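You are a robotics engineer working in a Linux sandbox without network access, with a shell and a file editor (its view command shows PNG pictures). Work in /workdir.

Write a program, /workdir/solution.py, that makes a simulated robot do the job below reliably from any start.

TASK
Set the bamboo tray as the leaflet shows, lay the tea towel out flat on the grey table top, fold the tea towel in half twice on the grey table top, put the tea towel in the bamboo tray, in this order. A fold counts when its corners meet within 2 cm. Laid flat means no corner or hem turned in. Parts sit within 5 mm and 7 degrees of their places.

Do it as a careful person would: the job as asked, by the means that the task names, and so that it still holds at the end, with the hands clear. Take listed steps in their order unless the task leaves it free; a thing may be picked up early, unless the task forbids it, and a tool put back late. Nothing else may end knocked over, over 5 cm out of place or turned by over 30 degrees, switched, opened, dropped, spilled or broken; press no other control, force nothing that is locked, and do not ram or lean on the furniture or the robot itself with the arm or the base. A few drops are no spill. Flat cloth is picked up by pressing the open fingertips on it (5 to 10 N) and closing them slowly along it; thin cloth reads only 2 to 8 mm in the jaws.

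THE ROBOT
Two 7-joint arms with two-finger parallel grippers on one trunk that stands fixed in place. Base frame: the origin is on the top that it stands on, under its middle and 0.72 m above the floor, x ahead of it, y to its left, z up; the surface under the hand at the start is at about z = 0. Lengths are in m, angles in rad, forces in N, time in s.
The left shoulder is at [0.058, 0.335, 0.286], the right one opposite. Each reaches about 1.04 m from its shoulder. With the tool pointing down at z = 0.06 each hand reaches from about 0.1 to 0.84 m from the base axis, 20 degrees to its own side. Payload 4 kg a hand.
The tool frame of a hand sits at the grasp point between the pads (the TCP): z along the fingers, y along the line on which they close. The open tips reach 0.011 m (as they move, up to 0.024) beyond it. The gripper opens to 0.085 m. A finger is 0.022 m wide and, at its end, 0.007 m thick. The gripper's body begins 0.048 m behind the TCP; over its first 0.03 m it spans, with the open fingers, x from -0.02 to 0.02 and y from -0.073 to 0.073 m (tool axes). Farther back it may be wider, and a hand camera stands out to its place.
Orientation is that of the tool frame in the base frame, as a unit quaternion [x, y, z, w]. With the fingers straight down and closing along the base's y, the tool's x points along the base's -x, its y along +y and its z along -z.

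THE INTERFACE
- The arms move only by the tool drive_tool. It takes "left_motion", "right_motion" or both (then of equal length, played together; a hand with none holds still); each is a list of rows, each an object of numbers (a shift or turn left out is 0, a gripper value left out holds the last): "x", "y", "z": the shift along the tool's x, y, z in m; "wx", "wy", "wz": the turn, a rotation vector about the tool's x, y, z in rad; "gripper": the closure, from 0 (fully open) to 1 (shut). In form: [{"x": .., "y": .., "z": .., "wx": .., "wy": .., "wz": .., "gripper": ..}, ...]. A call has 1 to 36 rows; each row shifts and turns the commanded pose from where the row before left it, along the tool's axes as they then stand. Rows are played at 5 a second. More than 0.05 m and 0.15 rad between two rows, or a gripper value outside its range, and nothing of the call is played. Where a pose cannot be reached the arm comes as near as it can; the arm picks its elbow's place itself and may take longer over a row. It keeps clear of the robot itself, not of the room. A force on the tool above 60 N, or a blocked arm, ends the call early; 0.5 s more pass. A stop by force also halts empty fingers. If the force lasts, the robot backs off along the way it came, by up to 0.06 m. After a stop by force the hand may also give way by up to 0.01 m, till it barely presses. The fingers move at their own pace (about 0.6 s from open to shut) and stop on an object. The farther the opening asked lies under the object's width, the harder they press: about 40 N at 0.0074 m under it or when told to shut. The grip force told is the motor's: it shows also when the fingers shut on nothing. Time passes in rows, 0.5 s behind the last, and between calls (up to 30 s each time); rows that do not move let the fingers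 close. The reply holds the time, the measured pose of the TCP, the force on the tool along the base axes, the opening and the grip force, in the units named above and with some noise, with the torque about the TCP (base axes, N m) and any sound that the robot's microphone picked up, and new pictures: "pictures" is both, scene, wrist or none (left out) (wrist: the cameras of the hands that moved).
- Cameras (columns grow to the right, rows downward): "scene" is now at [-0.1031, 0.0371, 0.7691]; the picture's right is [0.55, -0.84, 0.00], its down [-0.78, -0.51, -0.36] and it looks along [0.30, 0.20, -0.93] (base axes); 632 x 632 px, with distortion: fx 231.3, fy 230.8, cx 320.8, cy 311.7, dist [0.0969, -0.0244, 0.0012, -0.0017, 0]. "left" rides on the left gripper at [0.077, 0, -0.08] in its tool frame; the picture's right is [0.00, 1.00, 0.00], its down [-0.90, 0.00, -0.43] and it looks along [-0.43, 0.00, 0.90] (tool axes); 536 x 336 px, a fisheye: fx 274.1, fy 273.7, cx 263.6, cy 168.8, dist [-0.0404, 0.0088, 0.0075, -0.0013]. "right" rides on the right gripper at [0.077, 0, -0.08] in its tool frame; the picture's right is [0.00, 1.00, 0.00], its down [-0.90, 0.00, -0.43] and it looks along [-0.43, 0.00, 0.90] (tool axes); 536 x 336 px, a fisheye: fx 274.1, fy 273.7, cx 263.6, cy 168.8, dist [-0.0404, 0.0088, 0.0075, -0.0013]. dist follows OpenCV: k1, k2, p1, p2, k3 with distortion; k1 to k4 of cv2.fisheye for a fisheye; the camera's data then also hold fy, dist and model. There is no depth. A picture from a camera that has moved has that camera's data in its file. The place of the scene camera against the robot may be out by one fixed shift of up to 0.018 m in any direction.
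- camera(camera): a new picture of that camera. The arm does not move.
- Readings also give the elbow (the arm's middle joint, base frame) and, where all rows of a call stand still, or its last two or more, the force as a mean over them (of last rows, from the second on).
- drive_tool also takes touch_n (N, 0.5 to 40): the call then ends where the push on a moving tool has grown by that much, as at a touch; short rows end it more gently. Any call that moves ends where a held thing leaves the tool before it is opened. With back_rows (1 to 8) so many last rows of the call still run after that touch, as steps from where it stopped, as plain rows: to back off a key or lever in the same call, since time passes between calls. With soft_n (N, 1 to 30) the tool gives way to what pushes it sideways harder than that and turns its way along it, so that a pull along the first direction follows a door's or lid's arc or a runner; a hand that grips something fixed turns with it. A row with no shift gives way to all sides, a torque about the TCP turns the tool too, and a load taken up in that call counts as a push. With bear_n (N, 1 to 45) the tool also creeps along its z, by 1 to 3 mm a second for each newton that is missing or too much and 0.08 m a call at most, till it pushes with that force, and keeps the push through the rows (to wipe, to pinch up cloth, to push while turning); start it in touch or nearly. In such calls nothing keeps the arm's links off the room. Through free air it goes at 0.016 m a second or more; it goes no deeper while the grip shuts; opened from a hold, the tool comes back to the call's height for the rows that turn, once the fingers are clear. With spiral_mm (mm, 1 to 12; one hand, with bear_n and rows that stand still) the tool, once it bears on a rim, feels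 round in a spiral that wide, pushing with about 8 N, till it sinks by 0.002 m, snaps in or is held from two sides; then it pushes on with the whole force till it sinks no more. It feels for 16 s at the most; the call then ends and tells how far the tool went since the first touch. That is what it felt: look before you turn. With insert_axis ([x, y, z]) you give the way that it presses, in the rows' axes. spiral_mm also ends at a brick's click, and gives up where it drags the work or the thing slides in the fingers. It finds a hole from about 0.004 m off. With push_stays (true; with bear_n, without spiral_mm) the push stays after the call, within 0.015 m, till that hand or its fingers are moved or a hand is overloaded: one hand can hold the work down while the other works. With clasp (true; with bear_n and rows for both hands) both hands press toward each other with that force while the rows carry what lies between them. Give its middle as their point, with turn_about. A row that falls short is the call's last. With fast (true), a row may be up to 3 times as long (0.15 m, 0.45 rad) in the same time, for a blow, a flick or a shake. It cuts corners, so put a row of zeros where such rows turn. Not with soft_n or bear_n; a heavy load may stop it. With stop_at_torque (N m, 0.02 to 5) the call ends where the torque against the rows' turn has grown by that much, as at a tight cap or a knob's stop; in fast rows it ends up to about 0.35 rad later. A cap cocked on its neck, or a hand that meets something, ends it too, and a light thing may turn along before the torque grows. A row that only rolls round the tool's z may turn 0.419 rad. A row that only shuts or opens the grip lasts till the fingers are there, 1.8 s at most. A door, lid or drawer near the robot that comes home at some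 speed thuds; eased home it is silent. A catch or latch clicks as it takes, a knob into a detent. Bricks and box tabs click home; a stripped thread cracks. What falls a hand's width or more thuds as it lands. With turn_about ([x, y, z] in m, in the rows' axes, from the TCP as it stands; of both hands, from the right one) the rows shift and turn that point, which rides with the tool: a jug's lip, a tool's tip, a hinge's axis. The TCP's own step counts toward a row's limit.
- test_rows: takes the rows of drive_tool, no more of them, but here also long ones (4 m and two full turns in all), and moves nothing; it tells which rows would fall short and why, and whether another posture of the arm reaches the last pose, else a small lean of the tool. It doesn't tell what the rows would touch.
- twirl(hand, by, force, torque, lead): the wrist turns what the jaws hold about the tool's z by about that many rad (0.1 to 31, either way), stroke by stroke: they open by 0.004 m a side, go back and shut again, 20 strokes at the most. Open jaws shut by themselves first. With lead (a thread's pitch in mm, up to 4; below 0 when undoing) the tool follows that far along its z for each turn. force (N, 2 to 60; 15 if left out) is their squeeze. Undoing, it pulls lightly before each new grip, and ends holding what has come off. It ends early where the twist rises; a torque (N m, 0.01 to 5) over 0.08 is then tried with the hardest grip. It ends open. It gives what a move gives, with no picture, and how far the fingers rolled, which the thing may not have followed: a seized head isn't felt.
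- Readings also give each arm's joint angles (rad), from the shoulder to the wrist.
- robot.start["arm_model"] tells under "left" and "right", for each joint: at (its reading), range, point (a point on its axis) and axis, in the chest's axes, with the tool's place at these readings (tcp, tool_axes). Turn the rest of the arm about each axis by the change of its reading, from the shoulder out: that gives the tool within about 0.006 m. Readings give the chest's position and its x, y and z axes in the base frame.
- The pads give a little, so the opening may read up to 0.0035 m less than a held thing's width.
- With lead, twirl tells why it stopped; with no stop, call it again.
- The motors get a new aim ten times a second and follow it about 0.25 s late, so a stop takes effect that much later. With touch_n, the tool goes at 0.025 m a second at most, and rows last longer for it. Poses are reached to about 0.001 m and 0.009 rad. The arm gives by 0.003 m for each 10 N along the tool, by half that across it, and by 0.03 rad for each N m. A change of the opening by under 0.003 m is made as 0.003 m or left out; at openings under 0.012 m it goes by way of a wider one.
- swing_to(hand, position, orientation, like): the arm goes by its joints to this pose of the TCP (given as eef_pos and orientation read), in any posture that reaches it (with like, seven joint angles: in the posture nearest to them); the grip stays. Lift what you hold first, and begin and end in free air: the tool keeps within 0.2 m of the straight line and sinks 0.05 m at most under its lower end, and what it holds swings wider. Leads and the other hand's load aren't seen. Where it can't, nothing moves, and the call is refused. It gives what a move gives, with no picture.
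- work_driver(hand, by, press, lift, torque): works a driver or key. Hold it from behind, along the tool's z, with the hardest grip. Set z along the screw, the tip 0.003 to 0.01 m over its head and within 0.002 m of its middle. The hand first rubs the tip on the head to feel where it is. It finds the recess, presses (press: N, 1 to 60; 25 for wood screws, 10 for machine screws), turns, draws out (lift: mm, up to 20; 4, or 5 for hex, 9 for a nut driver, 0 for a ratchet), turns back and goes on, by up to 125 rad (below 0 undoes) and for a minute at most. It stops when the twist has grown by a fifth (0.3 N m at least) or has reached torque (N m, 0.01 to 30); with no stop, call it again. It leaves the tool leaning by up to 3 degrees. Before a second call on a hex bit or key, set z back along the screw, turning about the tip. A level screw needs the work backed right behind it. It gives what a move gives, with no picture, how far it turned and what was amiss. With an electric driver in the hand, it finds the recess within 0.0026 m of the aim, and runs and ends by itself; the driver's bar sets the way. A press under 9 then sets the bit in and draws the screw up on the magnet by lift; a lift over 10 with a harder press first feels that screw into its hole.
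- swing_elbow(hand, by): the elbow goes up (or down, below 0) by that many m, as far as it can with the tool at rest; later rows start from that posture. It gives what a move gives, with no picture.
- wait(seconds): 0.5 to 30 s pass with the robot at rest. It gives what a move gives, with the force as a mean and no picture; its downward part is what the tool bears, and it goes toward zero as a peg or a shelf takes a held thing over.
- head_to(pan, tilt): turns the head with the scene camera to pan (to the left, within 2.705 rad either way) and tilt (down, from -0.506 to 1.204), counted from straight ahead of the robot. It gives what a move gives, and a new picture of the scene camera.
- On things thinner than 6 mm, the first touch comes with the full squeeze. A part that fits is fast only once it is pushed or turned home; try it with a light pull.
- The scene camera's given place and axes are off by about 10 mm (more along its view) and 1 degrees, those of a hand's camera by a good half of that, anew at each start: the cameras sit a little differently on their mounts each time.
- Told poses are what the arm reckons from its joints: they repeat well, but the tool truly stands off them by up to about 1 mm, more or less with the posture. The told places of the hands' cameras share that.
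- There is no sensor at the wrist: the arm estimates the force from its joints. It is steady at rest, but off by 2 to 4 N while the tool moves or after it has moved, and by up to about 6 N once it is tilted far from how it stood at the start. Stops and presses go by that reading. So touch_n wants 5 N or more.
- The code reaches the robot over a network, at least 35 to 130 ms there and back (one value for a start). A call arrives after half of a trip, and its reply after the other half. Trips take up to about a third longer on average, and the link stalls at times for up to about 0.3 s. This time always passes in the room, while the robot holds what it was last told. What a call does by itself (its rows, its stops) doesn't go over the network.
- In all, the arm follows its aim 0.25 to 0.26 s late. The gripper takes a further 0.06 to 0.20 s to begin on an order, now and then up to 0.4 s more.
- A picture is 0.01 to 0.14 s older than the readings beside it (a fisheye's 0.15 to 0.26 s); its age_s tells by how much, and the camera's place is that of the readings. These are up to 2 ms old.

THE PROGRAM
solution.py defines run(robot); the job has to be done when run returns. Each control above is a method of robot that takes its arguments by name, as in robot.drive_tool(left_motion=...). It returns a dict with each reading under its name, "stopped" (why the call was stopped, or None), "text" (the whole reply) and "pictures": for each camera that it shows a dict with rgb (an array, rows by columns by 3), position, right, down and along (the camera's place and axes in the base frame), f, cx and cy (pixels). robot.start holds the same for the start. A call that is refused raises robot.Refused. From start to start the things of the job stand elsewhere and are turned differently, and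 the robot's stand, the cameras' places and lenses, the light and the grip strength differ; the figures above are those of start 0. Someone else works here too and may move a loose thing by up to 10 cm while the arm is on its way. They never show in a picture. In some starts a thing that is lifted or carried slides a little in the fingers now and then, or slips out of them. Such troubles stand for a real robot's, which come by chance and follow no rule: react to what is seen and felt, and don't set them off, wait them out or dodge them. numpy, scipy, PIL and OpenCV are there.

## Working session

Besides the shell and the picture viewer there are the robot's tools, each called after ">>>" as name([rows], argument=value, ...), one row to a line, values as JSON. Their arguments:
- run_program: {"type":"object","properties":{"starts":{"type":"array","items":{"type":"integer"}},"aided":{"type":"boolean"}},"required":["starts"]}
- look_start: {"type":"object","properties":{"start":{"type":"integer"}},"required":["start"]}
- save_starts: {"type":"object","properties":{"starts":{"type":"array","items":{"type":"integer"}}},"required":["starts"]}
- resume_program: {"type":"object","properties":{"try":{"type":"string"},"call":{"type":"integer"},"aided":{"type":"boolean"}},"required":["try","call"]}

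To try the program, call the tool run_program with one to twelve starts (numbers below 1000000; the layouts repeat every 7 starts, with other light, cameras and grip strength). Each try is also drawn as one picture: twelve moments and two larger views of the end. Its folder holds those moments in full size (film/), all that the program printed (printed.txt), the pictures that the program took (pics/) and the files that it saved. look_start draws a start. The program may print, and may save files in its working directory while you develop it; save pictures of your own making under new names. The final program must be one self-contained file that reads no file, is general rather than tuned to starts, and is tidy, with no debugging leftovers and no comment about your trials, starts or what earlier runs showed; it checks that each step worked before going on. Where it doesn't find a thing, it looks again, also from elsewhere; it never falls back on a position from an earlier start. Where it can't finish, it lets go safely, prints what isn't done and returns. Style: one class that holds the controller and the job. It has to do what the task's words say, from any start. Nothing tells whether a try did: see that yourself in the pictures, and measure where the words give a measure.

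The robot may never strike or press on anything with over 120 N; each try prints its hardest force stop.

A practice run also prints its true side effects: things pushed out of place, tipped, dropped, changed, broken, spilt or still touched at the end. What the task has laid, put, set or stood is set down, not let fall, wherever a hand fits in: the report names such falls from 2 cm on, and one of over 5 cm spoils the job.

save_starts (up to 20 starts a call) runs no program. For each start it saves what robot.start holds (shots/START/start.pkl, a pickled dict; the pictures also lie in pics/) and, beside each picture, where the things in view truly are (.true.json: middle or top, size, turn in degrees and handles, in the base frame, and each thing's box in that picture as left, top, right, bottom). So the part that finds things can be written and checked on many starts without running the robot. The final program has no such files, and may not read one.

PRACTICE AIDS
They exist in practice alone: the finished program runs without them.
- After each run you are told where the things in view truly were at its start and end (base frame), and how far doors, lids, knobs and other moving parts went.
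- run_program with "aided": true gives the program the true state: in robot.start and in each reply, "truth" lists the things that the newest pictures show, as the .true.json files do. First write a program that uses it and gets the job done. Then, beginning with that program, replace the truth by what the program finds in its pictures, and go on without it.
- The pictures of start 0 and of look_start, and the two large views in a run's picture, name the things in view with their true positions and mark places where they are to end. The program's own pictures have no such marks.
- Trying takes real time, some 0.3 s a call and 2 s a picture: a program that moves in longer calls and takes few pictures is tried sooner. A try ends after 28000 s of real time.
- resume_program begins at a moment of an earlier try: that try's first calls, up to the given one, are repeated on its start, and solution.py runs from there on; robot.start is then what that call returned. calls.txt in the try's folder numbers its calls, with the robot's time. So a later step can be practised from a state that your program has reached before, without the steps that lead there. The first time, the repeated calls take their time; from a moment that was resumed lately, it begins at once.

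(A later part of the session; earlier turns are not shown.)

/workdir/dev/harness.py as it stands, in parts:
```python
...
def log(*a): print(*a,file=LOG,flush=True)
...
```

```bash
cd /workdir && cat dev/src_0510/55_spread.py; sed -n 1,60p dev/src_0510/60_fold.py; cat dev/ts.py dev/seq.py dev/notes.sh; nproc
```

```text
    # ------------------------------------------------------------------ spreading the towel

    def park(self, *hands):
        """Takes the hands up and out of the way."""
        spots = {"left": self.over(0.68, 0.34, 0.33), "right": self.over(0.0, -0.15, 0.3, -45)}
        ways = {}
        for hand in hands:
            pose = self.here(hand)
            ways[hand] = [self.reachable(hand, self.pose(pose, max(pose[2], 0.2), pose[3], pose[4:])), spots[hand]]
        self.follow(ways, opening=0.085)
        for hand in hands:
            if abs(self.state[hand + "_joint angles"][2]) > 0.9:
                self.swing(hand, spots[hand])

    def see_towel(self):
        """The map of the free part of the table, or None if the towel doesn't show there."""
        middle = self.spot(0.31, 0.2)
        if self.on_table(self.here("left"))[0] < 0.6 or self.here("left")[2] < 0.3:
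            self.park("left")
        self.rise("right", 0.15)
        self.move("right", self.viewpoint("right", self.lifted(middle, 0), 0.36, self.edge[0]), opening=0.085)
        return self.towel_map(self.look("right"), middle, 0.34)

    def can_pinch(self, hand, point, yaw):
        pose = self.reachable(hand, self.pose(point, 0.024, yaw), level=True)
        points = self.hand_points(pose, self.PINCH)
        off_board = np.abs(self.turned(points[points[:, 2] < 0.01, :2] - self.board[:2], -self.board[2])) > self.BOARD + 0.005
        return off_board.any(1).all() and self.clearance(points) > 0.006 and self.posture(hand, pose) is not None

    def pinch(self, poses):
        """Presses the open fingertips on the cloth and closes them slowly along it; False if a hand has none."""
        def at(*heights):
            return {hand: [self.reachable(hand, self.pose(pose, z, pose[3]), level=z < 0.1) for z in heights]
                    for hand, pose in poses.items()}

        self.follow(at(0.2, 0.07, 0.038), opening=self.PINCH)
        self.follow(at(0.027), step=0.004, touch_n=5)
        closing = [{"gripper": self.closure(width)} for width in np.linspace(self.PINCH, 0, 5)[1:]]
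        self.drive({hand: [{}] * 3 + closing + [{}] for hand in poses}, bear_n=8)
        self.follow({hand: [self.raised(self.here(hand), 0.008)] for hand in poses})
        if all(self.has_cloth(hand) for hand in poses):
            return True
        self.let_go(list(poses))
        return False

    def has_cloth(self, hand):
        return 0.0012 < self.width(hand) < 0.03

    def let_go(self, hands, opening=0.04):
        """Opens the fingers a little and draws them back along their length."""
        self.set_opening(hands, opening, rows=2)
        self.follow({hand: [self.here(hand) - np.r_[0.05 * self.tool_axes(self.here(hand))[:, 2], 0, 0, 0]]
                     for hand in hands}, step=0.02)

    def comb_out(self, hands, forward):
        """Lets go of a hem just above the table; the rear fingers brush its pinched parts forward and press them flat."""
        starts = {hand: self.here(hand) for hand in hands}
        tips = {hand: pose[:2] + self.tip_reach(0) * self.tool_axes(pose)[:2, 2] for hand, pose in starts.items()}

        def at(ahead, more=0.0):
            return {hand: [self.reachable(hand, self.pose(tips[hand] + ahead * forward, pose[2] + more, pose[3]), level=True)]
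                    for hand, pose in starts.items()}

        self.set_opening(hands, 0.03, rows=3)
        self.follow(at(0.032), step=0.01)
        self.drive({hand: [{}] * 6 for hand in hands}, bear_n=8)
        self.follow(at(0.032, 0.05), step=0.02)

    def tips_at(self, hand, point, z, yaw):
        """A pose within reach that has the lowest edge of the shut fingertips at this point and height."""
        pose = self.reachable(hand, self.pose(point, z + 0.024, yaw))
        axes = self.tool_axes(pose)
        pose[:3] = self.lifted(point, z + np.abs(axes[2, :2]) @ [0.011, 0.007]) - self.tip_reach(0) * axes[:, 2]
        return pose

    def press(self, points, ways):
        """Presses the shut fingertips of both hands on these points, with their cameras out along these ways."""
        poses = {hand: self.tips_at(hand, point, 0.007, self.bearing(way)) for hand, point, way in zip(HANDS, points, ways)}
        self.follow({hand: [self.raised(pose, 0.035)] for hand, pose in poses.items()}, opening=0)
        self.follow({hand: [pose] for hand, pose in poses.items()}, step=0.01)
        self.drive({hand: [{}] * 6 for hand in HANDS}, bear_n=8)
        self.follow({hand: [self.raised(pose, 0.05)] for hand, pose in poses.items()}, step=0.02)

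    def smooth(self, corners, across):
        """Strokes both ends of a long hem outward with the shut fingers, and presses its corners flat."""
        ways = {}
        for hand, (corner, other) in (("right", corners), ("left", corners[::-1])):
            inward = self.heading(self.bearing(other - corner))
            start, end = corner + 0.04 * across + 0.08 * inward, corner + 0.016 * (across + inward)
            ways[hand] = [self.tips_at(hand, point, z, self.bearing(inward) + 0.6)
                          for point, z in ((start, 0.06), (start, 0.0055), (end, 0.0055), (end, 0.06))]
        self.follow({hand: way[:1] for hand, way in ways.items()}, opening=0)
        self.follow({hand: way[1:3] for hand, way in ways.items()}, step=0.01)
        self.drive({hand: [{}] * 5 for hand in HANDS}, bear_n=8)
        self.follow({hand: way[3:] for hand, way in ways.items()}, step=0.02)

    def trail(self, hand):
        """Lays the towel that hangs from one hand across the free table, so that it trails behind the hand."""
        pose = self.here(hand)
        way = [self.pose(pose, max(pose[2], 0.3), pose[3], pose[4:]), self.over(0.15, 0.02, 0.41, 45),
               self.over(0.18, 0.05, 0.36, 45), self.over(0.31, 0.21, 0.2, 45), self.over(0.42, 0.36, 0.036, 45)]
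        self.move(hand, *(self.reachable(hand, pose) for pose in way), step=0.03)
        self.let_go([hand])

    def fetch_towel(self):
        """Finds the towel anywhere on the table, and brings it by one corner high over the tray to the free table."""
        self.park("right")
        self.rise("left", 0.25)
        for along, inward in ((0.89, 0.4), (0.85, 0.15), (0.6, 0.25), (0.85, 0.6), (0.3, 0.3), (0.1, 0.3)):
            target = self.spot(along, inward)
            towel = self.towel_map(self.look_at("left", self.lifted(target, 0), 0.27, self.edge[0]), target, 0.3)
            if towel is not None and len(towel["dots"]) > 5:
                break
        else:
            raise RuntimeError("the tea towel was not found")
        middle = towel["dots"].mean(0)
        grips = [(1 + corner + np.linalg.norm(point - middle), point, self.bearing(way) + np.pi / 2)
                 for point, way, _, corner in zip(*self.hem_points(towel, 0.018))]
        grips += [(np.linalg.norm(point - middle), point, self.bearing(point - middle)) for point in self.rim_points(towel)]
        for _, point, yaw in sorted(grips, key=lambda grip: -grip[0]):
            outward = self.bearing(point - self.foot("left"))
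            yaw = outward + self.wrap(2 * (yaw - outward - 0.5)) / 2 + 0.5
            if self.can_pinch("left", point, yaw):
                break
        else:
            raise RuntimeError("the tea towel lies out of reach")
        if self.pinch({"left": self.pose(point, 0, yaw)}):
            along, inward = self.on_table(middle)
            way = [self.pose(point, 0.1, yaw), self.pose((point + middle) / 2, 0.3, yaw - 0.5),
                   self.over(along - 0.02, inward - 0.05, 0.48, 30), self.over(along - 0.07, 0.18, 0.49),
                   self.over(0.4, 0.11, 0.49)]
            self.move("left", *(self.reachable("left", pose) for pose in way))
            self.trail("left")

    def pair(self, middle, z, direction, span, skew):
        """Poses for both hands on a line through the middle, the left one toward the direction, cameras inward."""
        half = span / 2 * self.heading(direction)
        return {"left": self.reachable("left", self.pose(middle + half, z, direction + np.pi + skew)),
                "right": self.reachable("right", self.pose(middle - half, z, direction + skew))}

    def follow_pairs(self, *pairs, **options):
        return self.follow({hand: [pair[hand] for pair in pairs] for hand in HANDS}, **options)

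    def choose_grips(self, towel, avoided, chance):
        """The middle, direction, span and skew of the two grips that promise to open the towel best, or None.

        The ends of a long stretch of one hem are best, and more so if laying it down doesn't turn the towel over.
        """
        grips = list(zip(*self.hem_points(towel, 0.015))) + [(point, 0, -1, False) for point in self.rim_points(towel)]
        grips = [grip for grip in grips if np.all(np.abs(self.on_table(grip[0]) - [0.285, 0.222]) < 0.217)]
        slant, options = self.edge[0] + np.pi / 4, []
        for (first, way, hem, corner), (second, _, other_hem, other_corner) in combinations(grips, 2):
            span, direction = np.linalg.norm(first - second), slant + self.wrap(2 * (self.bearing(first - second) - slant)) / 2
            score = 0.45 * span
            if hem == other_hem >= 0:
                same_side_up = (way @ self.heading(direction + np.pi / 2) > 0) == (span < self.LONG_SPAN)
                score = span + 0.06 * corner + 0.06 * other_corner - 0.1 * same_side_up
            score -= 0.06 * sum(np.linalg.norm(point - place) < 0.05 for point in (first, second) for place in avoided)
            if span > 0.15:
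                options.append((score + chance * self.random.random(), (first + second) / 2, direction, span))
        for score, middle, direction, span in sorted(options, key=lambda option: -option[0])[:80]:
            skew = 0.45 * (span < 0.225)
            if all(self.can_pinch(hand, pose[:2], pose[3])
                   for hand, pose in self.pair(middle, 0.024, direction, span, skew).items()):
                self.note('grips',score,self.on_table(middle),np.degrees(direction-self.edge[0]),span)
                return middle, direction, span, skew
        return None

    def lay_out(self, middle, direction, span, skew):
        """Lifts the towel with both hands, pulls it taut between them and lays it down behind them."""
        if not self.pinch(self.pair(middle, 0.024, direction, span, skew)):
            return
        centre, slant = self.spot(0.3, 0.18), self.edge[0] + np.pi / 4
        self.follow_pairs(self.pair(middle, 0.12, direction, span, skew),
                          self.pair((middle + centre) / 2, 0.28, (direction + slant) / 2, span, skew),
                          self.pair(centre, 0.4, slant, span, skew))
        if all(self.has_cloth(hand) for hand in HANDS):
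            self.follow_pairs(self.pair(centre, 0.4, slant, 0.44, skew), step=0.002, touch_n=5)
        span = np.linalg.norm(self.here("left")[:2] - self.here("right")[:2]) - 0.006
        self.note('span',span,self.width('left'),self.width('right'))
        if span > self.LONG_SPAN:
            inward = 0.357 - span / 2
            start, end, direction, drop = self.spot(0.11, inward), self.spot(0.4, inward), np.pi / 2, 0.27
        else:
            start, end, direction, drop = self.spot(0.29, -0.02), self.spot(0.29, 0.357), 0, 0.35
        if all(self.has_cloth(hand) for hand in HANDS):
            way = [(0, drop + 0.04), (0.1, drop + 0.01), (0.3, 0.85 * drop), (0.7, 0.4 * drop), (1, 0.034)]
            self.follow_pairs(*(self.pair(start + part * (end - start), z, self.edge[0] + direction, span, skew)
                                for part, z in way), step=0.03)
        self.lay_down(self.heading(self.bearing(end - start)))

    def lay_down(self, forward):
        """Ends a move with both hands; where one has lost its hold, the other lays the towel down by itself."""
        holders = [hand for hand in HANDS if self.has_cloth(hand)]
        if len(holders) == 2 and self.here("left")[2] < 0.05:
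            self.comb_out(HANDS, forward)
            return True
        idle = [hand for hand in HANDS if hand not in holders[:1]]
        self.let_go(idle)
        self.park(*idle)
        for hand in holders[:1]:
            self.trail(hand)
        return False

    def lies_ready(self, towel):
        """Whether the towel lies open on the free table, with its long sides across the table's edge."""
        if towel is None or not self.lies_open(towel):
            return False
        along, inward = self.on_table(self.towel_corners(towel, self.margins(towel))).T
        self.note('ready',along,inward)
        return 0.108 < along.min() < along.max() < 0.455 and 0.0 < inward.min() < inward.max() < 0.42 \
            and np.ptp(inward) > np.ptp(along) + 0.04

    def spread_towel(self):
        """Picks the towel up and lays it down till it lies flat; gives its map."""
        avoided = []
        for attempt in range(20):
            towel = self.see_towel()
            if self.lies_ready(towel):
                corners, across = self.towel_corners(towel, self.margins(towel)), self.towel_axes(towel)[0]
                self.smooth(corners[0], across)
                self.smooth(corners[1], -across)
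                towel = self.see_towel()
                if self.lies_ready(towel) and self.turned_in(towel) < 0.011 + 0.0003 * attempt:
                    return towel
            stuck = towel is None or (attempt % 6 == 5 and len(towel["dots"]) < 0.7 * np.prod(self.LATTICE))
            grips = None if stuck else self.choose_grips(towel, avoided, 0.01 * attempt)
            if grips is None:
                self.fetch_towel()
                avoided = []
            else:
                self.lay_out(*grips)
                avoided = [self.here(hand)[:2] for hand in HANDS]
        raise RuntimeError("the tea towel could not be laid flat")

    # ------------------------------------------------------------------ folding the towel

    def corner_near(self, close, corner, axes, margins, row):
        """Where a layer's corner lies near the given place, going by the crossings from this row on in a close map."""
        if close is None:
            return corner
        cells = ((close["dots"] - corner) @ axes.T - margins) / self.PITCH
        cells = cells[(np.abs(cells[:, 0] - 1.25 * row - 0.3) < 0.95) & (cells[:, 1] < 2.5)]
        return corner + self.PITCH * np.angle(np.exp(2j * np.pi * cells).sum(0)) / (2 * np.pi) @ axes

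    def corner_axes(self, corners):
        """For the far and the near corner of the long hem next to the robot: the ways across and along the towel."""
        lengthwise = self.heading(self.bearing(corners[0] - corners[1]))
        return np.array([[self.turned(lengthwise, -np.pi / 2), sense * lengthwise] for sense in (-1, 1)])

    def hem_corners(self, corners, margins, layer):
        """The two corners of the lower (0) or upper (1) layer near these places, as the hands' cameras see them."""
        maps = [self.towel_map(self.look(hand), corner, 0.16, 0.003 + 0.003 * layer) for hand, corner in zip(HANDS, corners)]
        found = corners
        for _ in range(2 - layer):
            found = np.array([self.corner_near(close, corner, axes, (margins[0, layer], margin), layer)
                              for close, corner, axes, margin in zip(maps, found, self.corner_axes(found), margins[1, ::-1])])
        return found

    def fold_lengthwise(self, towel, margins):
        """Takes the long hem next to the tray over to the other one with both hands; False if they got no hold.

        The hem is lifted and laid on anew till the crossings show that its corners will meet the lower ones.
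        """
        lower, upper = self.towel_corners(towel, margins)[:, ::-1]
        axes = self.corner_axes(lower)
        if not self.pinch({hand: self.pose(corner + [-0.016, self.INSET] @ ways, 0, self.bearing(ways[1]))
                           for hand, corner, ways in zip(HANDS, upper, axes)}):
            return False
        starts, lower, ends = [self.here(hand) for hand in HANDS], lower + 0.01 * axes[:, 0], np.tile([0.018, self.INSET], (2, 1))

        def follow_arc(stations):
            self.follow({hand: [self.reachable(hand, self.pose(start[:2] + part * (corner + end @ ways - start[:2]), z,
                                                               start[3], lean * ways[0])) for part, z, lean in stations]
                         for hand, start, corner, end, ways in zip(HANDS, starts, lower, ends, axes)}, step=0.02)

        arc = [(0.1, 0.06, 0), (0.3, 0.11, 0), (0.5, 0.13, 0.1), (0.75, 0.108, 0.22), (0.93, 0.062, 0.31), (1, 0.033, 0.31)]
        for approach in (arc[:4], arc[4:2:-1], arc[4:2:-1]):
            follow_arc(approach)
            lower = self.hem_corners(lower, margins, 0)
            axes = self.corner_axes(lower)
            follow_arc(arc[4:])
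            misses = np.einsum("hij,hj->hi", axes, self.hem_corners(lower, margins, 1) - lower)
            self.note('misses',misses*1e3,self.on_table(lower)); self.mark('HELD')
            if np.abs(misses).max() < 0.005 or not all(self.has_cloth(hand) for hand in HANDS):
                break
            ends -= np.clip(misses, [-0.02, -0.005], [0.02, 0.005])
        if self.lay_down(-axes[0, 0]):
            self.press(lower + np.array([0.009, 0.009]) @ axes, axes[:, 1])
        return True

    def tipped(self, point, z, way, lean):
        """A pose for the right hand, tipped by lean degrees along the way, with the fingers closing along it."""
        return self.pose(point, z, self.bearing(way) - np.pi / 2, np.radians(lean) * way)
# ts.py cols run...: overview pictures of the towel with detections and chosen grips
import sys; sys.path.insert(0,'/workdir/dev')
from tv import *
cols=int(sys.argv[1]); res=float(os.environ.get('RES',0.0016)); ims=[]
for R in sys.argv[2:]:
    R='/workdir/runs/'+R; j=job(R); j.note=lambda *a:None; row=[]
    lines=open(R+'/log.txt').read().split('\n')
    for f in sorted(glob.glob(R+'/p0*right.pkl')):
        v=load(j,f); t=v['truth'].get('tea towel'); n=int(f.split('/')[-1][1:5])
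        if not t or abs(v['pose'][2]-0.36)>0.01 or abs(uv(v['pose'])[0]-0.35)>0.02: continue
        k=[i for i,l in enumerate(lines) if l.startswith(f'{n} camera')][0]
        g=[l for l in lines[k+1:k+4] if l.startswith('NOTE grips')]
        def extra(im,px,tm):
            if g:
                a=eval('['+g[0].split(' ',2)[2].replace(', ',',').replace(' ',',')+']'); m=j.spot(*a[1]); d=j.heading(np.radians(a[2])+j.edge[0])*a[3]/2
                cv2.circle(im,px(m+d),7,(255,0,255),2); cv2.circle(im,px(m-d),7,(0,255,255),2)
            cv2.putText(im,f"{R[-7:]} {n} {t['lies_open']} z{t['top_z']}",(2,12),0,0.45,(0,0,0),1)
        row.append(draw(j,v,H=0.245,m=(0.3,-0.14),res=res,extra=extra)[0])
    if len(sys.argv)>3:
        row=row[int(os.environ.get('FROM',0)):][:cols]; row+= [np.zeros((int(round(0.245/res))*2+1,)*2+(3,),np.uint8)]*(cols-len(row))
    ims+=row
mont(ims,cols)
# seq.py prefix: truth lies_open at the overviews with the following grip score/span
import sys,re,glob
for R in sorted(glob.glob('/workdir/runs/'+sys.argv[1]+'*')):
    L=open(R+'/log.txt').read().split('\n'); out=[]; last=None
    for i,l in enumerate(L):
        m=re.match(r'(\d+) camera right towel .*\]\] ([\d.]+) ',l)
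        if m: last=m.group(2)
        if l.startswith('NOTE grips'): out.append(f"{last}(s{float(l.split()[2]):.2f})")
        if l.startswith('NOTE span'): out[-1]+=f"{float(l.split()[2]):.2f}"
        if 'FLAT' in l: out.append('FLAT|')
    print(R[-7:],' '.join(out)[:330])
#!/bin/bash
# notes.sh run [pattern]
cd /workdir; date; for d in runs/$1_start*; do echo "== $d"; grep -E "${2:-NOTE|REFUSED|reach}" $d/log.txt | sed 's/NOTE //; s, q\[[^]]*\],,g; s/drive_tool//' | cut -c1-200 | tr '\n' ';' | tr -d ','; echo; done
2
```

```bash
cd /workdir && ls runs | tail -75 | tr '\n' ' '; grep -H "REP FLAT" runs/04[0-9]*/log.txt runs/05*/log.txt | sed 's,runs/,,; s,/log.txt:NOTE REP,,' | cut -c1-120; grep -H "X cure\|X open" runs/05[0-2]*/log.txt | sed 's,runs/,,; s,/log.txt:NOTE X,,' | cut -c1-150
```

```text
021_start5 022_start5 023_start5 024_start5 025_start5 026_start5 027_start5 028_start5 029_start5 030_start10 030_start11 030_start2 030_start4 030_start8 030_start9 031_start11 031_start4 031_start5 032_start10 032_start11 032_start4 032_start8 033_start5 034_start4 035_start14 035_start15 035_start16 035_start17 035_start18 035_start19 035_start20 036_start16 037_start16 038_start16 039_start18 040_start19 041_start19 042_start19 043_start19 044_start19 045_start19 046_start19 047_start18 048_start19 049_start19 050_start21 050_start22 050_start23 050_start24 050_start25 050_start26 050_start27 051_start28 051_start29 051_start30 051_start31 051_start32 051_start33 051_start34 051_start35 051_start36 051_start37 052_start16 053_start38 053_start39 053_start40 053_start41 053_start42 053_start43 053_start44 053_start45 053_start46 053_start47 053_start48 053_start49 043_start19 FLAT 18  z [1, 5, 5, 1] 1.0 0.007
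044_start19 FLAT 17  z [1, 5, 5, 1] 1.0 0.007
050_start23 FLAT 341  z [9, 18, 6, 6] 1.0 0.018
050_start24 FLAT 322  z [1, 2, 2, 9] 1.0 0.009
050_start24 FLAT 491  z [7, 8, 5, 12] 1.0 0.012
050_start24 FLAT 662  z [7, 2, 6, 8] 0.99 0.009
050_start25 FLAT 343  z [7, 17, 9, 22] 1.0 0.022
050_start25 FLAT 616  z [6, 4, 6, 1] 0.99 0.008
050_start26 FLAT 358  z [3, 1, 3, 18] 1.0 0.018
050_start26 FLAT 749  z [7, 12, 1, 1] 1.0 0.012
050_start26 FLAT 1021  z [6, 8, 1, 1] 0.99 0.01
052_start16 FLAT 4  z [4, 8, 14, 3] 0.99 0.014
051_start29 open 386 1:9/7/z14 3:14/2/z1
051_start31 open 342 1:-1/-3/z1 3:10/-8/z1
051_start31 open 357 1:-0/2/z6 3:1/6/z7
051_start31 open 373 1:2/-8/z5 3:3/-5/z1
051_start31 open 390 1:2/6/z8 3:22/-6/z23
051_start31 cure 2 403 far 3:22/-6/z23 -> 3:26/-6/z15
051_start31 cure 3 415 far 3:26/-6/z15 -> 3:10/-4/z17
051_start32 open 266 1:2/3/z1 3:23/9/z23
051_start32 cure 1 279 near 3:23/9/z23 -> 3:3/2/z1
051_start32 open 327 1:-1/-2/z7 3:15/11/z16
051_start32 open 358 1:4/2/z16 3:10/10/z8
051_start32 open 374 1:3/-0/z1 3:10/3/z7
051_start33 open 295 1:14/3/z17 3:8/-3/z2
051_start33 open 311 1:6/-1/z1 3:6/-1/z11
051_start33 open 325 1:15/2/z18 3:5/-1/z1
051_start33 open 339 1:3/3/z1 3:16/-0/z11
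051_start33 open 353 1:16/5/z18 3:6/-2/z1
051_start33 open 367 1:5/-0/z1 3:15/1/z12
051_start33 open 384 1:12/3/z19 3:13/5/z1
051_start35 open 247 1:1/-3/z1 3:11/-9/z19
051_start35 open 277 1:1/2/z2 3:14/-7/z20
051_start36 open 336 1:4/8/z10 3:3/-6/z3
051_start36 open 379 1:12/4/z13 2:23/15/z6 3:22/-25/z3
051_start37 open 290 1:10/9/z16 3:4/-0/z1
051_start37 open 336 0:18/24/z9 1:28/-17/z1 3:8/-5/z15
051_start37 open 351 1:23/-17/z1 3:1/3/z4
051_start37 open 381 1:3/2/z3 3:-1/2/z1
```

```bash
cd /workdir && cat dev/tv.py dev/fake.py dev/t11.py; cat dev/resumes.txt | tail -20; cat dev/mkres.py mkr.sh
```

```text
import sys,os; sys.path.insert(0,'/workdir/dev')
from off import *
def draw(j,v,H=0.23,m=None,res=0.001,extra=None):
    t=v['truth'].get('tea towel'); c=None if t is None else np.array(t['own_corners'])
    if m is None: m=uv(c).mean(0)
    g=j.grid(np.array(m),H,res)[::-1]
    im=bgr(j.sample(v,j.lifted(g[...,:1]*U+g[...,1:]*V,0.003)))
    im=(im*(170/max(60,j.table_colour(v).mean()))).clip(0,255).astype(np.uint8)
    px=lambda p:(int(round((uv(p)[0]-m[0]+H)/res)),int(round((m[1]+H-uv(p)[1])/res)))
    tm=j.towel_map(v,xy(*m),H+0.06)
    if tm is not None:
        for o in j.outlines(tm['area']):
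            pts=tm['points'][o[:,0,1],o[:,0,0]]; cv2.polylines(im,[np.array([px(p) for p in pts])],True,(0,200,200),1)
        for d,w,l,h in zip(tm['dots'],tm['ways'],tm['lengths'],tm['hems']>=0):
            cv2.circle(im,px(d),5 if h.sum()>1 else 1,(255,0,0) if h.sum()>1 else (0,0,0),-1)
            for k in range(4):
                if h[k]: cv2.line(im,px(d),px(d+w[k]*l[k]),(255,0,0),2)
    if c is not None:
        for k,p in enumerate(c): cv2.circle(im,px(p),2,(0,160,0),-1); cv2.putText(im,str(k),px(p),0,0.5,(0,160,0),2)
    if extra: extra(im,px,tm)
    return im,tm
def load(j,f):
    v=view(j,f); j.mounts=v.get('mounts') or {c:np.zeros(6) for c in j.mounts}
    d=pickle.load(open(f,'rb')); j.edge=d.get('edge') if d.get('edge') is not None else np.array([np.pi/4,-0.3575])
    if d.get('tray') is not None: j.tray=d['tray']
    return v
if __name__=='__main__':
    j=job('runs/032_start4'); ims=[]
    for f in sys.argv[2:]:
        t0=time.time(); im,tm=draw(j,load(j,f),H=0.21,res=0.0011); ims.append(im); print(f,None if tm is None else (len(tm['dots']),tm['hems'].sum()),round(time.time()-t0,2))
    mont(ims,int(sys.argv[1]))
# a robot that only follows its rows, for dry runs: from fake import *; r,j,S=dry('050_start27',311)
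import pickle,glob,numpy as np,os,runpy
from scipy.spatial.transform import Rotation as Ro
class Fake:
    class Refused(Exception): pass
    def __init__(s,R,n):
        s.R=R; s.load(n); s.start=dict(s.d['state'],arm_model=pickle.load(open(f'/workdir/runs/{R}/start.pkl','rb'))['arm_model'],truth=s.d['truth']); s.st=dict(s.start); s.j=None; s.out=[]
    def load(s,n): s.d=pickle.load(open(glob.glob(f'/workdir/runs/{s.R}/p{n:04d}_*.pkl')[0],'rb'))
    def rep(s): s.st=dict(s.st,stopped=None,text='',pictures={},time_s=s.st['time_s']+1); return s.st
    def wait(s,**k): return s.rep()
    def camera(s,camera): return dict(s.rep(),pictures={camera:s.d['pic']},truth=s.d['truth'])
    def swing_to(s,hand,position,orientation,like): s.st[hand+'_eef_pos']=position; s.st[hand+'_orientation']=orientation; s.st[hand+'_joint angles']=like; return s.rep()
    def drive_tool(s,**k):
        for h in('left','right'):
            if h+'_motion' not in k: continue
            p=np.array(s.st[h+'_eef_pos'],float); q=Ro.from_quat(s.st[h+'_orientation']); assert 1<=len(k[h+'_motion'])<=36
            for w in k[h+'_motion']:
                d=[w.get(a,0) for a in 'xyz']; t=[w.get('w'+a,0) for a in 'xyz']; assert np.linalg.norm(d)<=0.05 and np.linalg.norm(t)<=0.15 and np.isfinite(d+t).all()
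                p=p+q.apply(d); q=q*Ro.from_rotvec(t)
                if 'gripper' in w: s.st[h+'_width']=max(0.003,0.085*(1-w['gripper']))
            s.st[h+'_eef_pos']=p.tolist(); s.st[h+'_orientation']=q.as_quat().tolist(); s.j.state=s.st; P=s.j.here(h); J=s.j.posture(h,P)
            if J is None: print('UNREACHABLE',h,np.round(np.r_[s.j.on_table(P),P[2:]],3))
            else: s.st[h+'_joint angles']=J.tolist()
        return s.rep()
def dry(R,n):
    os.makedirs('/tmp/dry',exist_ok=True); os.chdir('/tmp/dry'); S=runpy.run_path('/workdir/solution.py'); f=Fake(R,n); r=S['Spy'](f); j=r.job=f.j=S['TeaTrayJob'](r)
    S['restore'](j,f.d); return r,j,S
import sys; sys.path.insert(0,'/workdir/dev')
from fake import *
import time
r,j,S=dry('051_start30',202); j.note=lambda *a:print(*[x if isinstance(x,str) else np.round(x,3) for x in a]); f=r._r
def look(camera):
    v=dict(f.d['pic'],camera=f.d['cam']); st=j.state; j.state=f.d['state']; v.update(pose=j.here(f.d['cam']),width=j.width(f.d['cam'])); j.state=st; return v
j.look=look
for via in (1,0):
    j.VIA=via; t0=time.time(); j.draw_out(j.search_towel(),[]); print('t',time.time()-t0)
for R,ns in (('051_start30',(215,244,288,305,344,378)),('051_start33',(295,311,353)),('051_start32',(266,))):
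  for n in ns:
    f.R=R; f.load(n); t0=time.time(); j.park('left','right'); print(R,n,j.open_up(j.see_towel(),0),round(time.time()-t0,1))
f.R='051_start33'; f.load(311); t=j.see_towel(); print(j.lies_ready(t)); j.fold_lengthwise(t,j.margins(t))
for span in (0.19,0.236,0.27,0.316,0.4):
  for s in (1,-1):
    f.load(311); j.see_towel(); print(span,s); drive=j.follow_pairs
    j.follow_pairs=lambda *p,**k: None if 'touch_n' in k else drive(*p,**k)
    j.lay_out(j.spot(0.28,0.2),j.edge[0]+0.8,span,0.45*(span<0.225),s); j.follow_pairs=drive
032_start4 035_start14 035_start15 035_start16 035_start17 035_start18 035_start19 035_start20
# mkres.py body.py: experiment that restores the state of whichever known run it is resumed in
import sys,glob,pickle,numpy as np
S={}
for R in sorted(glob.glob('/workdir/runs/*_start*')):
    if R.split('/')[-1] not in open('/workdir/dev/resumes.txt').read().split(): continue
    fs=sorted(glob.glob(R+'/p0*.pkl')); d=pickle.load(open(fs[-1],'rb'))
    sc=[f for f in fs if 'scene' in f][0]; key=round(float(pickle.load(open(sc,'rb'))['pic']['f']),3)
    S[key]=dict(mount={k:np.round(v,5).tolist() for k,v in d['mount'].items()},edge=None if d['edge'] is None else np.round(d['edge'],5).tolist(),tray=np.round(d['tray'],5).tolist())
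print('STATES=',S)
print('''def begin(robot):
    r=Spy(robot); j=r.job=TeaTrayJob(r); f=round(float(robot.camera(camera='scene')['pictures']['scene']['f']),3); restore(j,STATES[f]); return r,j''')
print(open(sys.argv[1]).read())
#!/bin/bash
cd /workdir; cat > dev/body.py; python3 dev/mkres.py dev/body.py > dev/exp.py && ./mk.sh dev/exp.py
```

```bash
cd /workdir && grep -H "REP" runs/0[345]*/log.txt | grep -v FLAT | sed 's,runs/,,; s,/log.txt:NOTE REP,,' | cut -c1-170
```

```text
037_start16 fold1 27 01:-5,-5|11 23:21,-17|29 z [12, 4, 10, 21] 0.52 0.021
038_start16 fold1 28 01:2,-9|10 23:18,-10|23 z [10, 8, 10, 19] 0.52 0.019
039_start18 fold1 27 01:15,-4|21 23:18,-3|19 z [1, 16, 2, 1] 0.53 0.018
040_start19 fold1 28 01:36,-5|39 23:23,-1|23 z [1, 14, 3, 1] 0.54 0.02
041_start19 fold1 22 01:2,-16|24 23:1,0|2 z [1, 18, 3, 1] 0.51 0.019
041_start19 drag 30 01:-1,-14|20 23:0,-1|2 z [1, 15, 3, 1] 0.52 0.017
041_start19 drag 37 01:-1,-14|20 23:0,-1|2 z [1, 15, 3, 1] 0.51 0.017
042_start19 fold1 16 01:18,-30|50 23:6,-2|8 z [1, 37, 6, 1] 0.49 0.037
042_start19 before 20 01:18,-30|50 23:6,-2|8 z [1, 37, 6, 1] 0.49 0.037
042_start19 over 24 01:12,4|16 23:6,-1|7 z [1, 11, 5, 1] 0.51 0.019
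042_start19 pressed 27 01:10,3|12 23:6,-1|7 z [1, 7, 5, 1] 0.51 0.018
042_start19 after 31 01:11,4|13 23:6,-1|7 z [1, 8, 5, 1] 0.51 0.018
042_start19 over 35 01:11,4|13 23:6,-1|7 z [1, 7, 5, 1] 0.51 0.018
042_start19 pressed 38 01:10,1|13 23:6,-1|7 z [1, 10, 5, 1] 0.51 0.018
042_start19 after 42 01:9,2|11 23:6,-1|7 z [1, 6, 5, 1] 0.51 0.018
042_start19 30s 45 01:9,2|11 23:6,-1|7 z [1, 6, 5, 1] 0.51 0.018
043_start19 FOLD1 37 01:4/-24|24 23:4/4|14 z [1, 3, 14, 1] 0.51 0.019
043_start19 FOLD2 57 01:-3/-25|26 02:-4/-12|29 12:-1/13|28 z [1, 2, 27, 1] 0.3 0.047
044_start19 LAID 33 01:-4/-19|19 23:0/-6|10 z [1, 2, 9, 1] 0.51 0.019
044_start19 FOLD1 42 01:0/0|15 23:-1/-9|10 z [1, 1, 5, 1] 0.52 0.019
044_start19 FOLD2 65 01:0/0|17 02:-9/8|13 03:-6/-11|19 12:4/19|20 13:6/1|16 23:3/-18|21 z [1, 1, 6, 16] 0.27 0.037
044_start19 STOWED 94 01:-0/0|19 02:-6/-7|9 03:13/-13|21 12:-14/10|17 13:4/4|12 23:18/-6|21 z [7, 7, 8, 17] 0.27 0.039
045_start19 fold 42 23:-28/20|36 z [1, 4, 14, 3] 0.48 0.042
046_start19 laid 37 01:20/-20|35 23:16/-5|17 z [1, 22, 3, 1] 0.52 0.022
046_start19 smooth 46 01:17/-20|34 23:0/-0|23 z [1, 23, 1, 1] 0.53 0.023
047_start18 laid 37 01:6/-1|20 23:5/-2|5 z [1, 20, 2, 1] 0.51 0.02
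047_start18 smooth 46 01:3/1|16 23:5/-2|5 z [1, 17, 2, 1] 0.52 0.017
048_start19 HELD 18 01:30/-15|34 23:19/1|33 z [1, 5, 28, 1] 0.51 0.028
048_start19 HELD 28 01:30/-14|33 23:21/-1|33 z [1, 5, 27, 1] 0.5 0.027
048_start19 FOLD1 41 01:8/-11|21 23:2/-4|4 z [1, 17, 2, 1] 0.51 0.017
048_start19 HELD 63 01:3/-8|10 02:6/-8|32 03:5/-11|29 12:4/1|26 13:2/-2|22 23:1/3|5 z [1, 5, 31, 27] 0.25 0.039
048_start19 HELD 69 01:6/-12|21 02:9/-39|53 03:7/-34|45 12:3/-27|33 13:1/-22|25 23:2/-5|9 z [1, 17, 36, 29] 0.25 0.041
048_start19 HELD 75 01:8/-12|21 02:16/-57|69 03:13/-63|69 12:8/-45|49 13:6/-51|52 23:2/6|13 z [1, 17, 37, 26] 0.26 0.04
048_start19 FOLD2 86 01:6/-12|20 02:11/-21|27 03:11/-37|45 12:-4/8|10 13:4/-25|27 23:-0/-17|19 z [1, 16, 15, 24] 0.26 0.031
048_start19 STOWED 115 01:7/1|10 02:29/1|30 03:40/-7|43 12:22/-1|22 13:33/-8|35 23:11/-8|14 z [7, 14, 16, 22] 0.25 0.045
049_start19 HELD 18 01:34/-6|35 23:13/-2|27 z [1, 8, 24, 1] 0.5 0.024
050_start23 TRAYDONE 199  z [1, 1, 1, 1] 0.43 0.054
050_start23 HELD 355 01:12/-21|40 23:34/-1|36 z [8, 40, 19, 7] 0.45 0.04
050_start23 HELD 365 01:26/-30|51 23:35/1|36 z [7, 39, 19, 8] 0.46 0.039
050_start23 HELD 375 01:35/-33|58 23:35/5|37 z [7, 40, 20, 8] 0.47 0.04
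050_start23 FOLD1 389 01:7/25|27 23:67/-13|69 z [8, 3, 7, 5] 0.47 0.02
050_start24 TRAYDONE 211  z [1, 1, 1, 1] 0.43 0.054
050_start24 HELD 336 01:21/-3|22 23:16/-15|34 z [8, 2, 1, 27] 0.46 0.029
050_start24 HELD 346 01:18/-4|21 23:27/-20|44 z [11, 2, 1, 29] 0.49 0.029
050_start24 HELD 356 01:34/-6|36 23:30/-22|46 z [12, 2, 1, 28] 0.51 0.028
050_start24 FOLD1 369 01:-6/-8|13 23:4/-16|18 z [10, 2, 1, 10] 0.52 0.02
050_start24 FOLD2 394 01:9/-1|12 02:-4/2|7 03:10/-17|20 12:6/1|15 13:-1/16|18 23:6/-15|18 z [7, 15, 1, 8] 0.27 0.028
050_start24 STOWED 423 01:7/7|10 02:0/-6|14 03:-11/-3|16 12:7/1|17 13:-4/4|14 23:11/-3|12 z [20, 22, 7, 9] 0.27 0.03
050_start24 HELD 505 01:16/-13|31 23:23/-10|26 z [7, 30, 18, 11] 0.48 0.031
050_start24 HELD 515 01:19/-12|32 23:33/-9|35 z [7, 30, 19, 12] 0.48 0.03
050_start24 HELD 525 01:22/-8|33 23:42/-9|43 z [6, 30, 18, 13] 0.49 0.03
050_start24 FOLD1 538 01:-0/0|8 23:-3/1|3 z [6, 6, 5, 4] 0.52 0.018
050_start24 FOLD2 563 01:6/-6|8 02:12/15|19 03:8/1|10 12:-0/-0|21 13:2/6|8 23:-4/-14|16 z [5, 6, 6, 11] 0.29 0.02
050_start24 STOWED 592 01:6/6|9 02:69/-39|79 03:-54/34|64 12:75/-33|82 13:60/-28|66 23:15/-5|16 z [10, 13, 7, 11] 0.28 0.034
050_start24 HELD 676 01:26/-1|29 23:23/-6|26 z [14, 2, 1, 10] 0.48 0.027
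050_start24 HELD 686 01:32/-2|34 23:46/-12|48 z [14, 2, 4, 10] 0.5 0.028
050_start24 HELD 696 01:36/-5|38 23:18/-18|27 z [13, 1, 1, 11] 0.5 0.028
050_start24 FOLD1 709 01:0/-0|13 23:-11/-25|35 z [1, 1, 1, 23] 0.51 0.023
050_start24 FOLD2 734 01:1/-28|28 02:-30/5|32 03:-6/25|27 12:-30/-23|40 13:-5/-2|13 23:-25/-21|32 z [8, 14, 1, 2] 0.27 0.021
050_start24 STOWED 763 01:25/-6|26 02:-11/-29|31 03:-23/1|23 12:14/-35|39 13:2/-5|8 23:-0/0|33 z [12, 13, 7, 7] 0.26 0.03
050_start25 TRAYDONE 249  z [1, 1, 1, 1] 0.43 0.054
050_start25 HELD 357 01:-12/-35|47 23:39/-21|46 z [3, 32, 27, 12] 0.48 0.032
050_start25 HELD 367 01:-9/-35|45 23:47/-15|51 z [5, 33, 28, 16] 0.48 0.033
050_start25 FOLD1 380 01:36/18|40 23:2/-15|15 z [5, 3, 10, 7] 0.55 0.018
050_start25 FOLD2 405 01:0/0|43 02:-29/2|29 03:-43/-25|50 12:11/18|22 13:-3/-8|10 23:0/0|30 z [1, 1, 6, 6] 0.29 0.035
050_start25 HELD 630 01:25/-16|38 23:-0/-0|30 z [24, 1, 10, 10] 0.47 0.028
050_start25 HELD 640 01:28/-6|36 23:-26/-16|32 z [24, 1, 17, 10] 0.48 0.026
050_start25 HELD 650 01:29/-2|35 23:30/31|44 z [24, 5, 2, 10] 0.47 0.025
050_start25 FOLD1 663 01:-28/-9|30 23:16/28|37 z [10, 1, 3, 21] 0.51 0.021
050_start25 FOLD2 688 01:-0/-0|32 02:-2/13|24 03:0/-0|9 12:-33/6|39 13:0/0|40 23:6/9|23 z [1, 1, 21, 1] 0.29 0.023
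050_start25 STOWED 717 01:-0/-0|31 02:-52/31|61 03:0/-0|49 12:-57/1|58 13:0/0|51 23:-7/11|15 z [7, 7, 13, 7] 0.32 0.038
050_start26 TRAYDONE 196  z [1, 1, 1, 1] 0.43 0.054
050_start26 HELD 372 01:4/-3|16 23:38/-10|41 z [16, 1, 1, 13] 0.5 0.026
050_start26 HELD 382 01:9/-6|19 23:40/-16|44 z [16, 1, 3, 13] 0.51 0.025
050_start26 FOLD1 395 01:6/-11|13 23:-8/-13|17 z [3, 1, 1, 8] 0.52 0.018
050_start26 FOLD2 420 01:14/-28|49 02:-0/0|20 03:0/0|33 12:6/-10|39 13:14/4|40 23:0/0|16 z [1, 38, 1, 1] 0.27 0.038
050_start26 STOWED 446 01:6/21|42 02:-4/16|18 03:7/27|30 12:11/5|29 13:-1/-6|26 23:11/11|16 z [-9, 27, 0, 2] 0.27 0.027
050_start26 HELD 763 01:32/-22|41 23:25/-7|30 z [7, 21, 16, 1] 0.46 0.028
050_start26 HELD 773 01:47/-18|52 23:36/-5|39 z [7, 21, 15, 1] 0.49 0.028
050_start26 FOLD1 786 01:4/-10|11 23:7/-6|24 z [6, 9, 23, 1] 0.52 0.023
050_start26 FOLD2 811 01:-0/0|8 02:-13/-13|18 03:8/-14|22 12:-10/-20|22 13:6/-7|17 23:-4/-27|33 z [6, 6, 2, 20] 0.28 0.023
050_start26 STOWED 840 01:-25/23|34 12:76/-37|85 13:-56/33|65 23:21/-4|23 z [12, 13, 7, 16] 0.33 0.029
050_start26 HELD 1035 01:23/-28|46 23:26/-1|30 z [6, 34, 15, 1] 0.46 0.034
050_start26 HELD 1045 01:37/-25|53 23:32/4|35 z [6, 35, 15, 1] 0.5 0.035
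050_start26 FOLD1 1058 01:-4/13|13 23:8/-6|23 z [6, 5, 22, 1] 0.52 0.022
050_start26 FOLD2 1083 01:5/-9|10 02:-6/-11|13 03:14/-11|31 12:-1/-20|20 13:9/-2|26 23:8/-22|37 z [5, 6, 1, 30] 0.28 0.03
050_start26 STOWED 1112 01:-12/2|12 02:-9/1|9 03:14/3|24 12:-21/3|22 13:2/5|21 23:23/2|29 z [15, 14, 17, 34] 0.26 0.034
050_start27 TRAYDONE 212  z [1, 1, 1, 1] 0.43 0.054
052_start16 HANG 10 01:0/-0|32 23:-32/-6|33 z [40, 40, 42, 40] 0.12 0.177
052_start16 DOWN 12 01:-7/14|18 23:-11/4|16 z [1, 9, 11, 1] 0.49 0.027
052_start16 FOLD1 21 01:-6/16|19 23:-7/7|16 z [1, 10, 13, 1] 0.52 0.018
052_start16 HANG 27 01:-4/-28|31 02:6/29|30 03:10/7|15 12:-10/-57|58 13:-13/-35|37 23:4/-22|23 z [47, 61, 52, 56] 0.08 0.233
052_start16 DOWN 29 01:0/0|32 02:4/26|29 03:-0/-0|17 12:10/58|60 13:-0/-0|48 23:-7/13|18 z [1, 1, 12, 1] 0.22 0.042
052_start16 FOLD2 37 01:0/0|32 02:4/25|28 03:-0/-0|17 12:10/57|59 13:-0/-0|48 23:-8/12|19 z [1, 1, 13, 1] 0.25 0.046
```

```bash
cd /workdir && python3 - <<'E'
import re,glob,numpy as np
for R in sorted(glob.glob('runs/050_*')):
    L=open(R+'/log.txt').read().split('\n'); prev=None
    for i,l in enumerate(L):
        m=re.match(r'(\d+) camera right towel (\[\[.*\]\]) ([\d.]+) ',l)
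        if m and any(x.startswith('NOTE ready') for x in L[i+1:i+2]):
            c=np.array(eval(m.group(2))); n=int(m.group(1))
            if prev and n-prev[0]<16:
                print(R[-7:],prev[0],n,' '.join(f"{k}:z{prev[1][k,2]*1e3:.0f}>{c[k,2]*1e3:.0f}(d{np.linalg.norm(c[k,:2]-prev[1][k,:2])*1e3:.0f})" for k in range(4)),prev[2],m.group(3))
            prev=(n,c,m.group(3))
E
sed -n '/^266 camera/,/^279 camera/p' runs/051_start32/log.txt | cut -c1-230
```

```text
start23 328 341 0:z10>9(d1) 1:z21>18(d7) 2:z7>6(d2) 3:z6>6(d0) 1.0 1.0
start23 649 662 0:z1>1(d61) 1:z1>1(d44) 2:z18>11(d24) 3:z7>10(d45) 0.95 0.97
start23 679 692 0:z1>1(d67) 1:z1>2(d25) 2:z1>1(d25) 3:z10>10(d48) 0.96 0.98
start24 279 292 0:z12>12(d26) 1:z2>2(d38) 2:z3>2(d42) 3:z2>2(d30) 1.0 1.0
start24 309 322 0:z1>1(d28) 1:z3>2(d24) 2:z2>2(d12) 3:z7>9(d20) 1.0 1.0
start24 478 491 0:z7>7(d1) 1:z13>8(d3) 2:z5>5(d1) 3:z11>12(d10) 1.0 1.0
start24 649 662 0:z7>7(d12) 1:z3>2(d11) 2:z7>6(d6) 3:z7>8(d19) 0.97 0.99
start25 300 314 0:z1>1(d45) 1:z1>1(d36) 2:z1>1(d23) 3:z1>2(d30) 1.0 1.0
start25 330 343 0:z8>7(d3) 1:z25>17(d24) 2:z12>9(d4) 3:z30>22(d25) 1.0 1.0
start25 603 616 0:z6>6(d0) 1:z4>4(d0) 2:z5>6(d2) 3:z1>1(d16) 0.97 0.99
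start26 315 328 0:z6>6(d4) 1:z20>15(d29) 2:z12>11(d38) 3:z1>2(d31) 0.99 1.0
start26 345 358 0:z6>3(d1) 1:z1>1(d1) 2:z2>3(d2) 3:z13>18(d57) 0.99 1.0
start26 640 653 0:z5>3(d33) 1:z17>11(d55) 2:z7>6(d70) 3:z20>20(d52) 0.98 1.0
start26 736 749 0:z10>7(d3) 1:z12>12(d2) 2:z1>1(d3) 3:z1>1(d13) 0.99 1.0
start26 978 991 0:z1>1(d59) 1:z9>10(d36) 2:z14>11(d13) 3:z15>11(d41) 0.99 1.0
start26 1008 1021 0:z6>6(d19) 1:z9>8(d7) 2:z6>1(d9) 3:z1>1(d32) 0.98 0.99
start27 264 277 0:z2>1(d21) 1:z1>1(d29) 2:z6>6(d41) 3:z18>23(d19) 0.97 0.98
start27 311 324 0:z1>1(d43) 1:z8>5(d36) 2:z1>1(d24) 3:z1>1(d33) 0.99 0.98
start27 408 421 0:z1>1(d23) 1:z23>24(d21) 2:z6>3(d5) 3:z1>9(d20) 0.97 0.99
start27 454 467 0:z7>7(d1) 1:z3>3(d4) 2:z4>3(d1) 3:z20>15(d25) 1.0 1.0
266 camera right towel [[0.072, -0.247, 0.007], [0.091, 0.031, 0.001], [0.441, 0.01, 0.004], [0.406, -0.252, 0.023]] 0.99 0.024
NOTE X open 266 1:2/3/z1 3:23/9/z23
267 drive_tool t495/1057  r[0.3508, -0.1613, 0.3595] w0.0852 F[0.9, -2.2, 0.1] q[1.0, 0.6, -0.0, 0.8, 0.0, 1.7, -0.2] 
268 drive_tool t497/1060  r[0.3871, -0.2199, 0.0362] w0.0451 F[0.0, -2.5, 1.0] q[0.8, 0.9, -0.1, 1.3, 0.2, 0.9, 0.5] 
269 drive_tool t499/1064 {'touch_n': 5} r[0.3865, -0.2175, 0.0242] w0.0451 F[-1.4, 0.1, -0.4] q[0.8, 0.9, -0.1, 1.3, 0.2, 0.9, 0.5] 
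270 drive_tool t500/1069 {'bear_n': 6} r[0.3878, -0.2171, 0.0231] w0.0456 F[-1.6, -1.5, 7.5] q[0.8, 0.9, -0.1, 1.3, 0.2, 0.9, 0.5] 
271 drive_tool t502/1074 {'bear_n': 6} r[0.3915, -0.2232, 0.0198] w0.06 F[1.0, -3.1, 4.3] q[0.8, 1.0, -0.2, 1.3, 0.2, 0.9, 0.5] 
272 drive_tool t505/1087 {'bear_n': 6} r[0.391, -0.2227, 0.022] w0.0653 F[-2.7, -1.3, 4.9] q[0.9, 0.9, -0.0, 1.4, 0.3, 0.7, 0.4] 
273 drive_tool t508/1095 {'bear_n': 6} r[0.3963, -0.2284, 0.0141] w0.0761 F[-1.5, -0.9, 4.9] q[0.9, 0.9, -0.1, 1.4, 0.2, 0.8, 0.5] 
274 drive_tool t510/1102 {'bear_n': 6} r[0.4012, -0.2348, 0.0105] w0.0869 F[-0.1, -1.4, 5.8] q[0.8, 1.0, -0.2, 1.3, 0.2, 0.9, 0.5] 
275 drive_tool t511/1105  r[0.4008, -0.2348, 0.0677] w0.0852 F[-0.7, -0.1, -0.4] q[0.8, 0.9, -0.2, 1.2, 0.2, 1.0, 0.6] 
276 drive_tool t512/1106  r[0.4006, -0.2349, 0.1491] w0.0852 F[-1.5, -0.3, -1.8] q[0.8, 0.8, -0.2, 1.2, 0.2, 1.2, 0.6] 
277 drive_tool t514/1107  r[0.3502, -0.1612, 0.3606] w0.0852 F[0.6, -0.5, 0.2] q[1.0, 0.6, -0.1, 0.8, 0.0, 1.7, -0.2] 
278 wait t515/1108 {'seconds': 0.5} 
279 camera right towel [[0.074, -0.25, 0.007], [0.099, 0.027, 0.001], [0.45, 0.001, 0.005], [0.426, -0.275, 0.001]] 0.99 0.011
```

```bash
cd /workdir && python3 - <<'E'
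import re,glob,numpy as np
for R in sorted(glob.glob('runs/04[348]_*')+glob.glob('runs/050_*')):
    L=open(R+'/log.txt').read().split('\n'); c=None
    for i,l in enumerate(L):
        m=re.match(r'(\d+) camera \w+ towel (\[\[.*\]\]) ([\d.]+) ',l)
        if m: c=np.array(eval(m.group(2)))*1e3
        if l.startswith('NOTE cross'): c1=c.copy(); order=np.argsort(-c1[:,1])
        if 'REP FOLD2' in l and 'unseen' not in l:
            ref=np.r_[c[order[:2],:2].mean(0),0]
            print(R[-11:],l.split()[3],'order',order,'far moved',np.round((c-c1)[order[:2],:2].mean(0)),'near before',np.round(c1[order[2:]]-np.r_[c1[order[2:],:2].mean(0),0]).astype(int).tolist(),'after',np.round(c[order]-ref).astype(int).tolist())
E
```

```text
043_start19 57 order [0 1 3 2] far moved [ 2. -6.] near before [[-2, 6, -26], [2, -6, -17]] after [[2, 12, 1], [-2, -12, 2], [-20, -148, 1], [-2, 0, 27]]
044_start19 65 order [0 1 3 2] far moved [-4.  2.] near before [[0, 5, -7], [0, -5, -1]] after [[6, 6, 1], [-6, -6, 1], [0, -6, 16], [-3, 14, 6]]
048_start19 86 order [0 1 3 2] far moved [2. 0.] near before [[-1, 2, -5], [1, -2, -4]] after [[-3, 6, 1], [3, -6, 16], [7, -31, 24], [7, -14, 15]]
050_start24 394 order [2 3 1 0] far moved [-0. -0.] near before [[3, 4, 1], [-3, -4, 9]] after [[-3, 7, 1], [3, -7, 8], [3, 9, 15], [-7, 9, 7]]
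050_start24 563 order [0 1 3 2] far moved [-0. -2.] near before [[1, 0, 6], [-1, 0, 9]] after [[-2, 3, 5], [2, -3, 6], [4, 4, 11], [10, 18, 6]]
050_start24 734 order [2 3 1 0] far moved [-6. -0.] near before [[-1, 6, -6], [1, -6, -6]] after [[12, 10, 1], [-12, -10, 2], [-18, -12, 14], [-18, 15, 8]]
050_start25 405 order [0 1 3 2] far moved [2. 2.] near before [[-1, 7, 2], [1, -7, 6]] after [[20, 8, 1], [-20, -8, 1], [-22, -16, 6], [-8, 10, 6]]
050_start25 688 order [1 0 3 2] far moved [-1. -2.] near before [[7, 10, 19], [-7, -10, -18]] after [[16, 4, 1], [-16, -4, 1], [-24, 0, 1], [-18, 10, 21]]
050_start26 420 order [2 3 1 0] far moved [ 2. -3.] near before [[-2, 6, -8], [2, -6, -6]] after [[4, 7, 1], [-4, -7, 1], [10, -2, 38], [-4, 26, 1]]
050_start26 811 order [0 1 3 2] far moved [-2.  2.] near before [[-3, 3, 1], [3, -3, 20]] after [[-2, 4, 6], [2, -4, 6], [6, -10, 20], [12, 16, 2]]
050_start26 1083 order [0 1 3 2] far moved [-0. -2.] near before [[-2, 2, -2], [2, -2, 20]] after [[-2, 4, 5], [2, -4, 6], [12, -6, 30], [4, 16, 1]]
```

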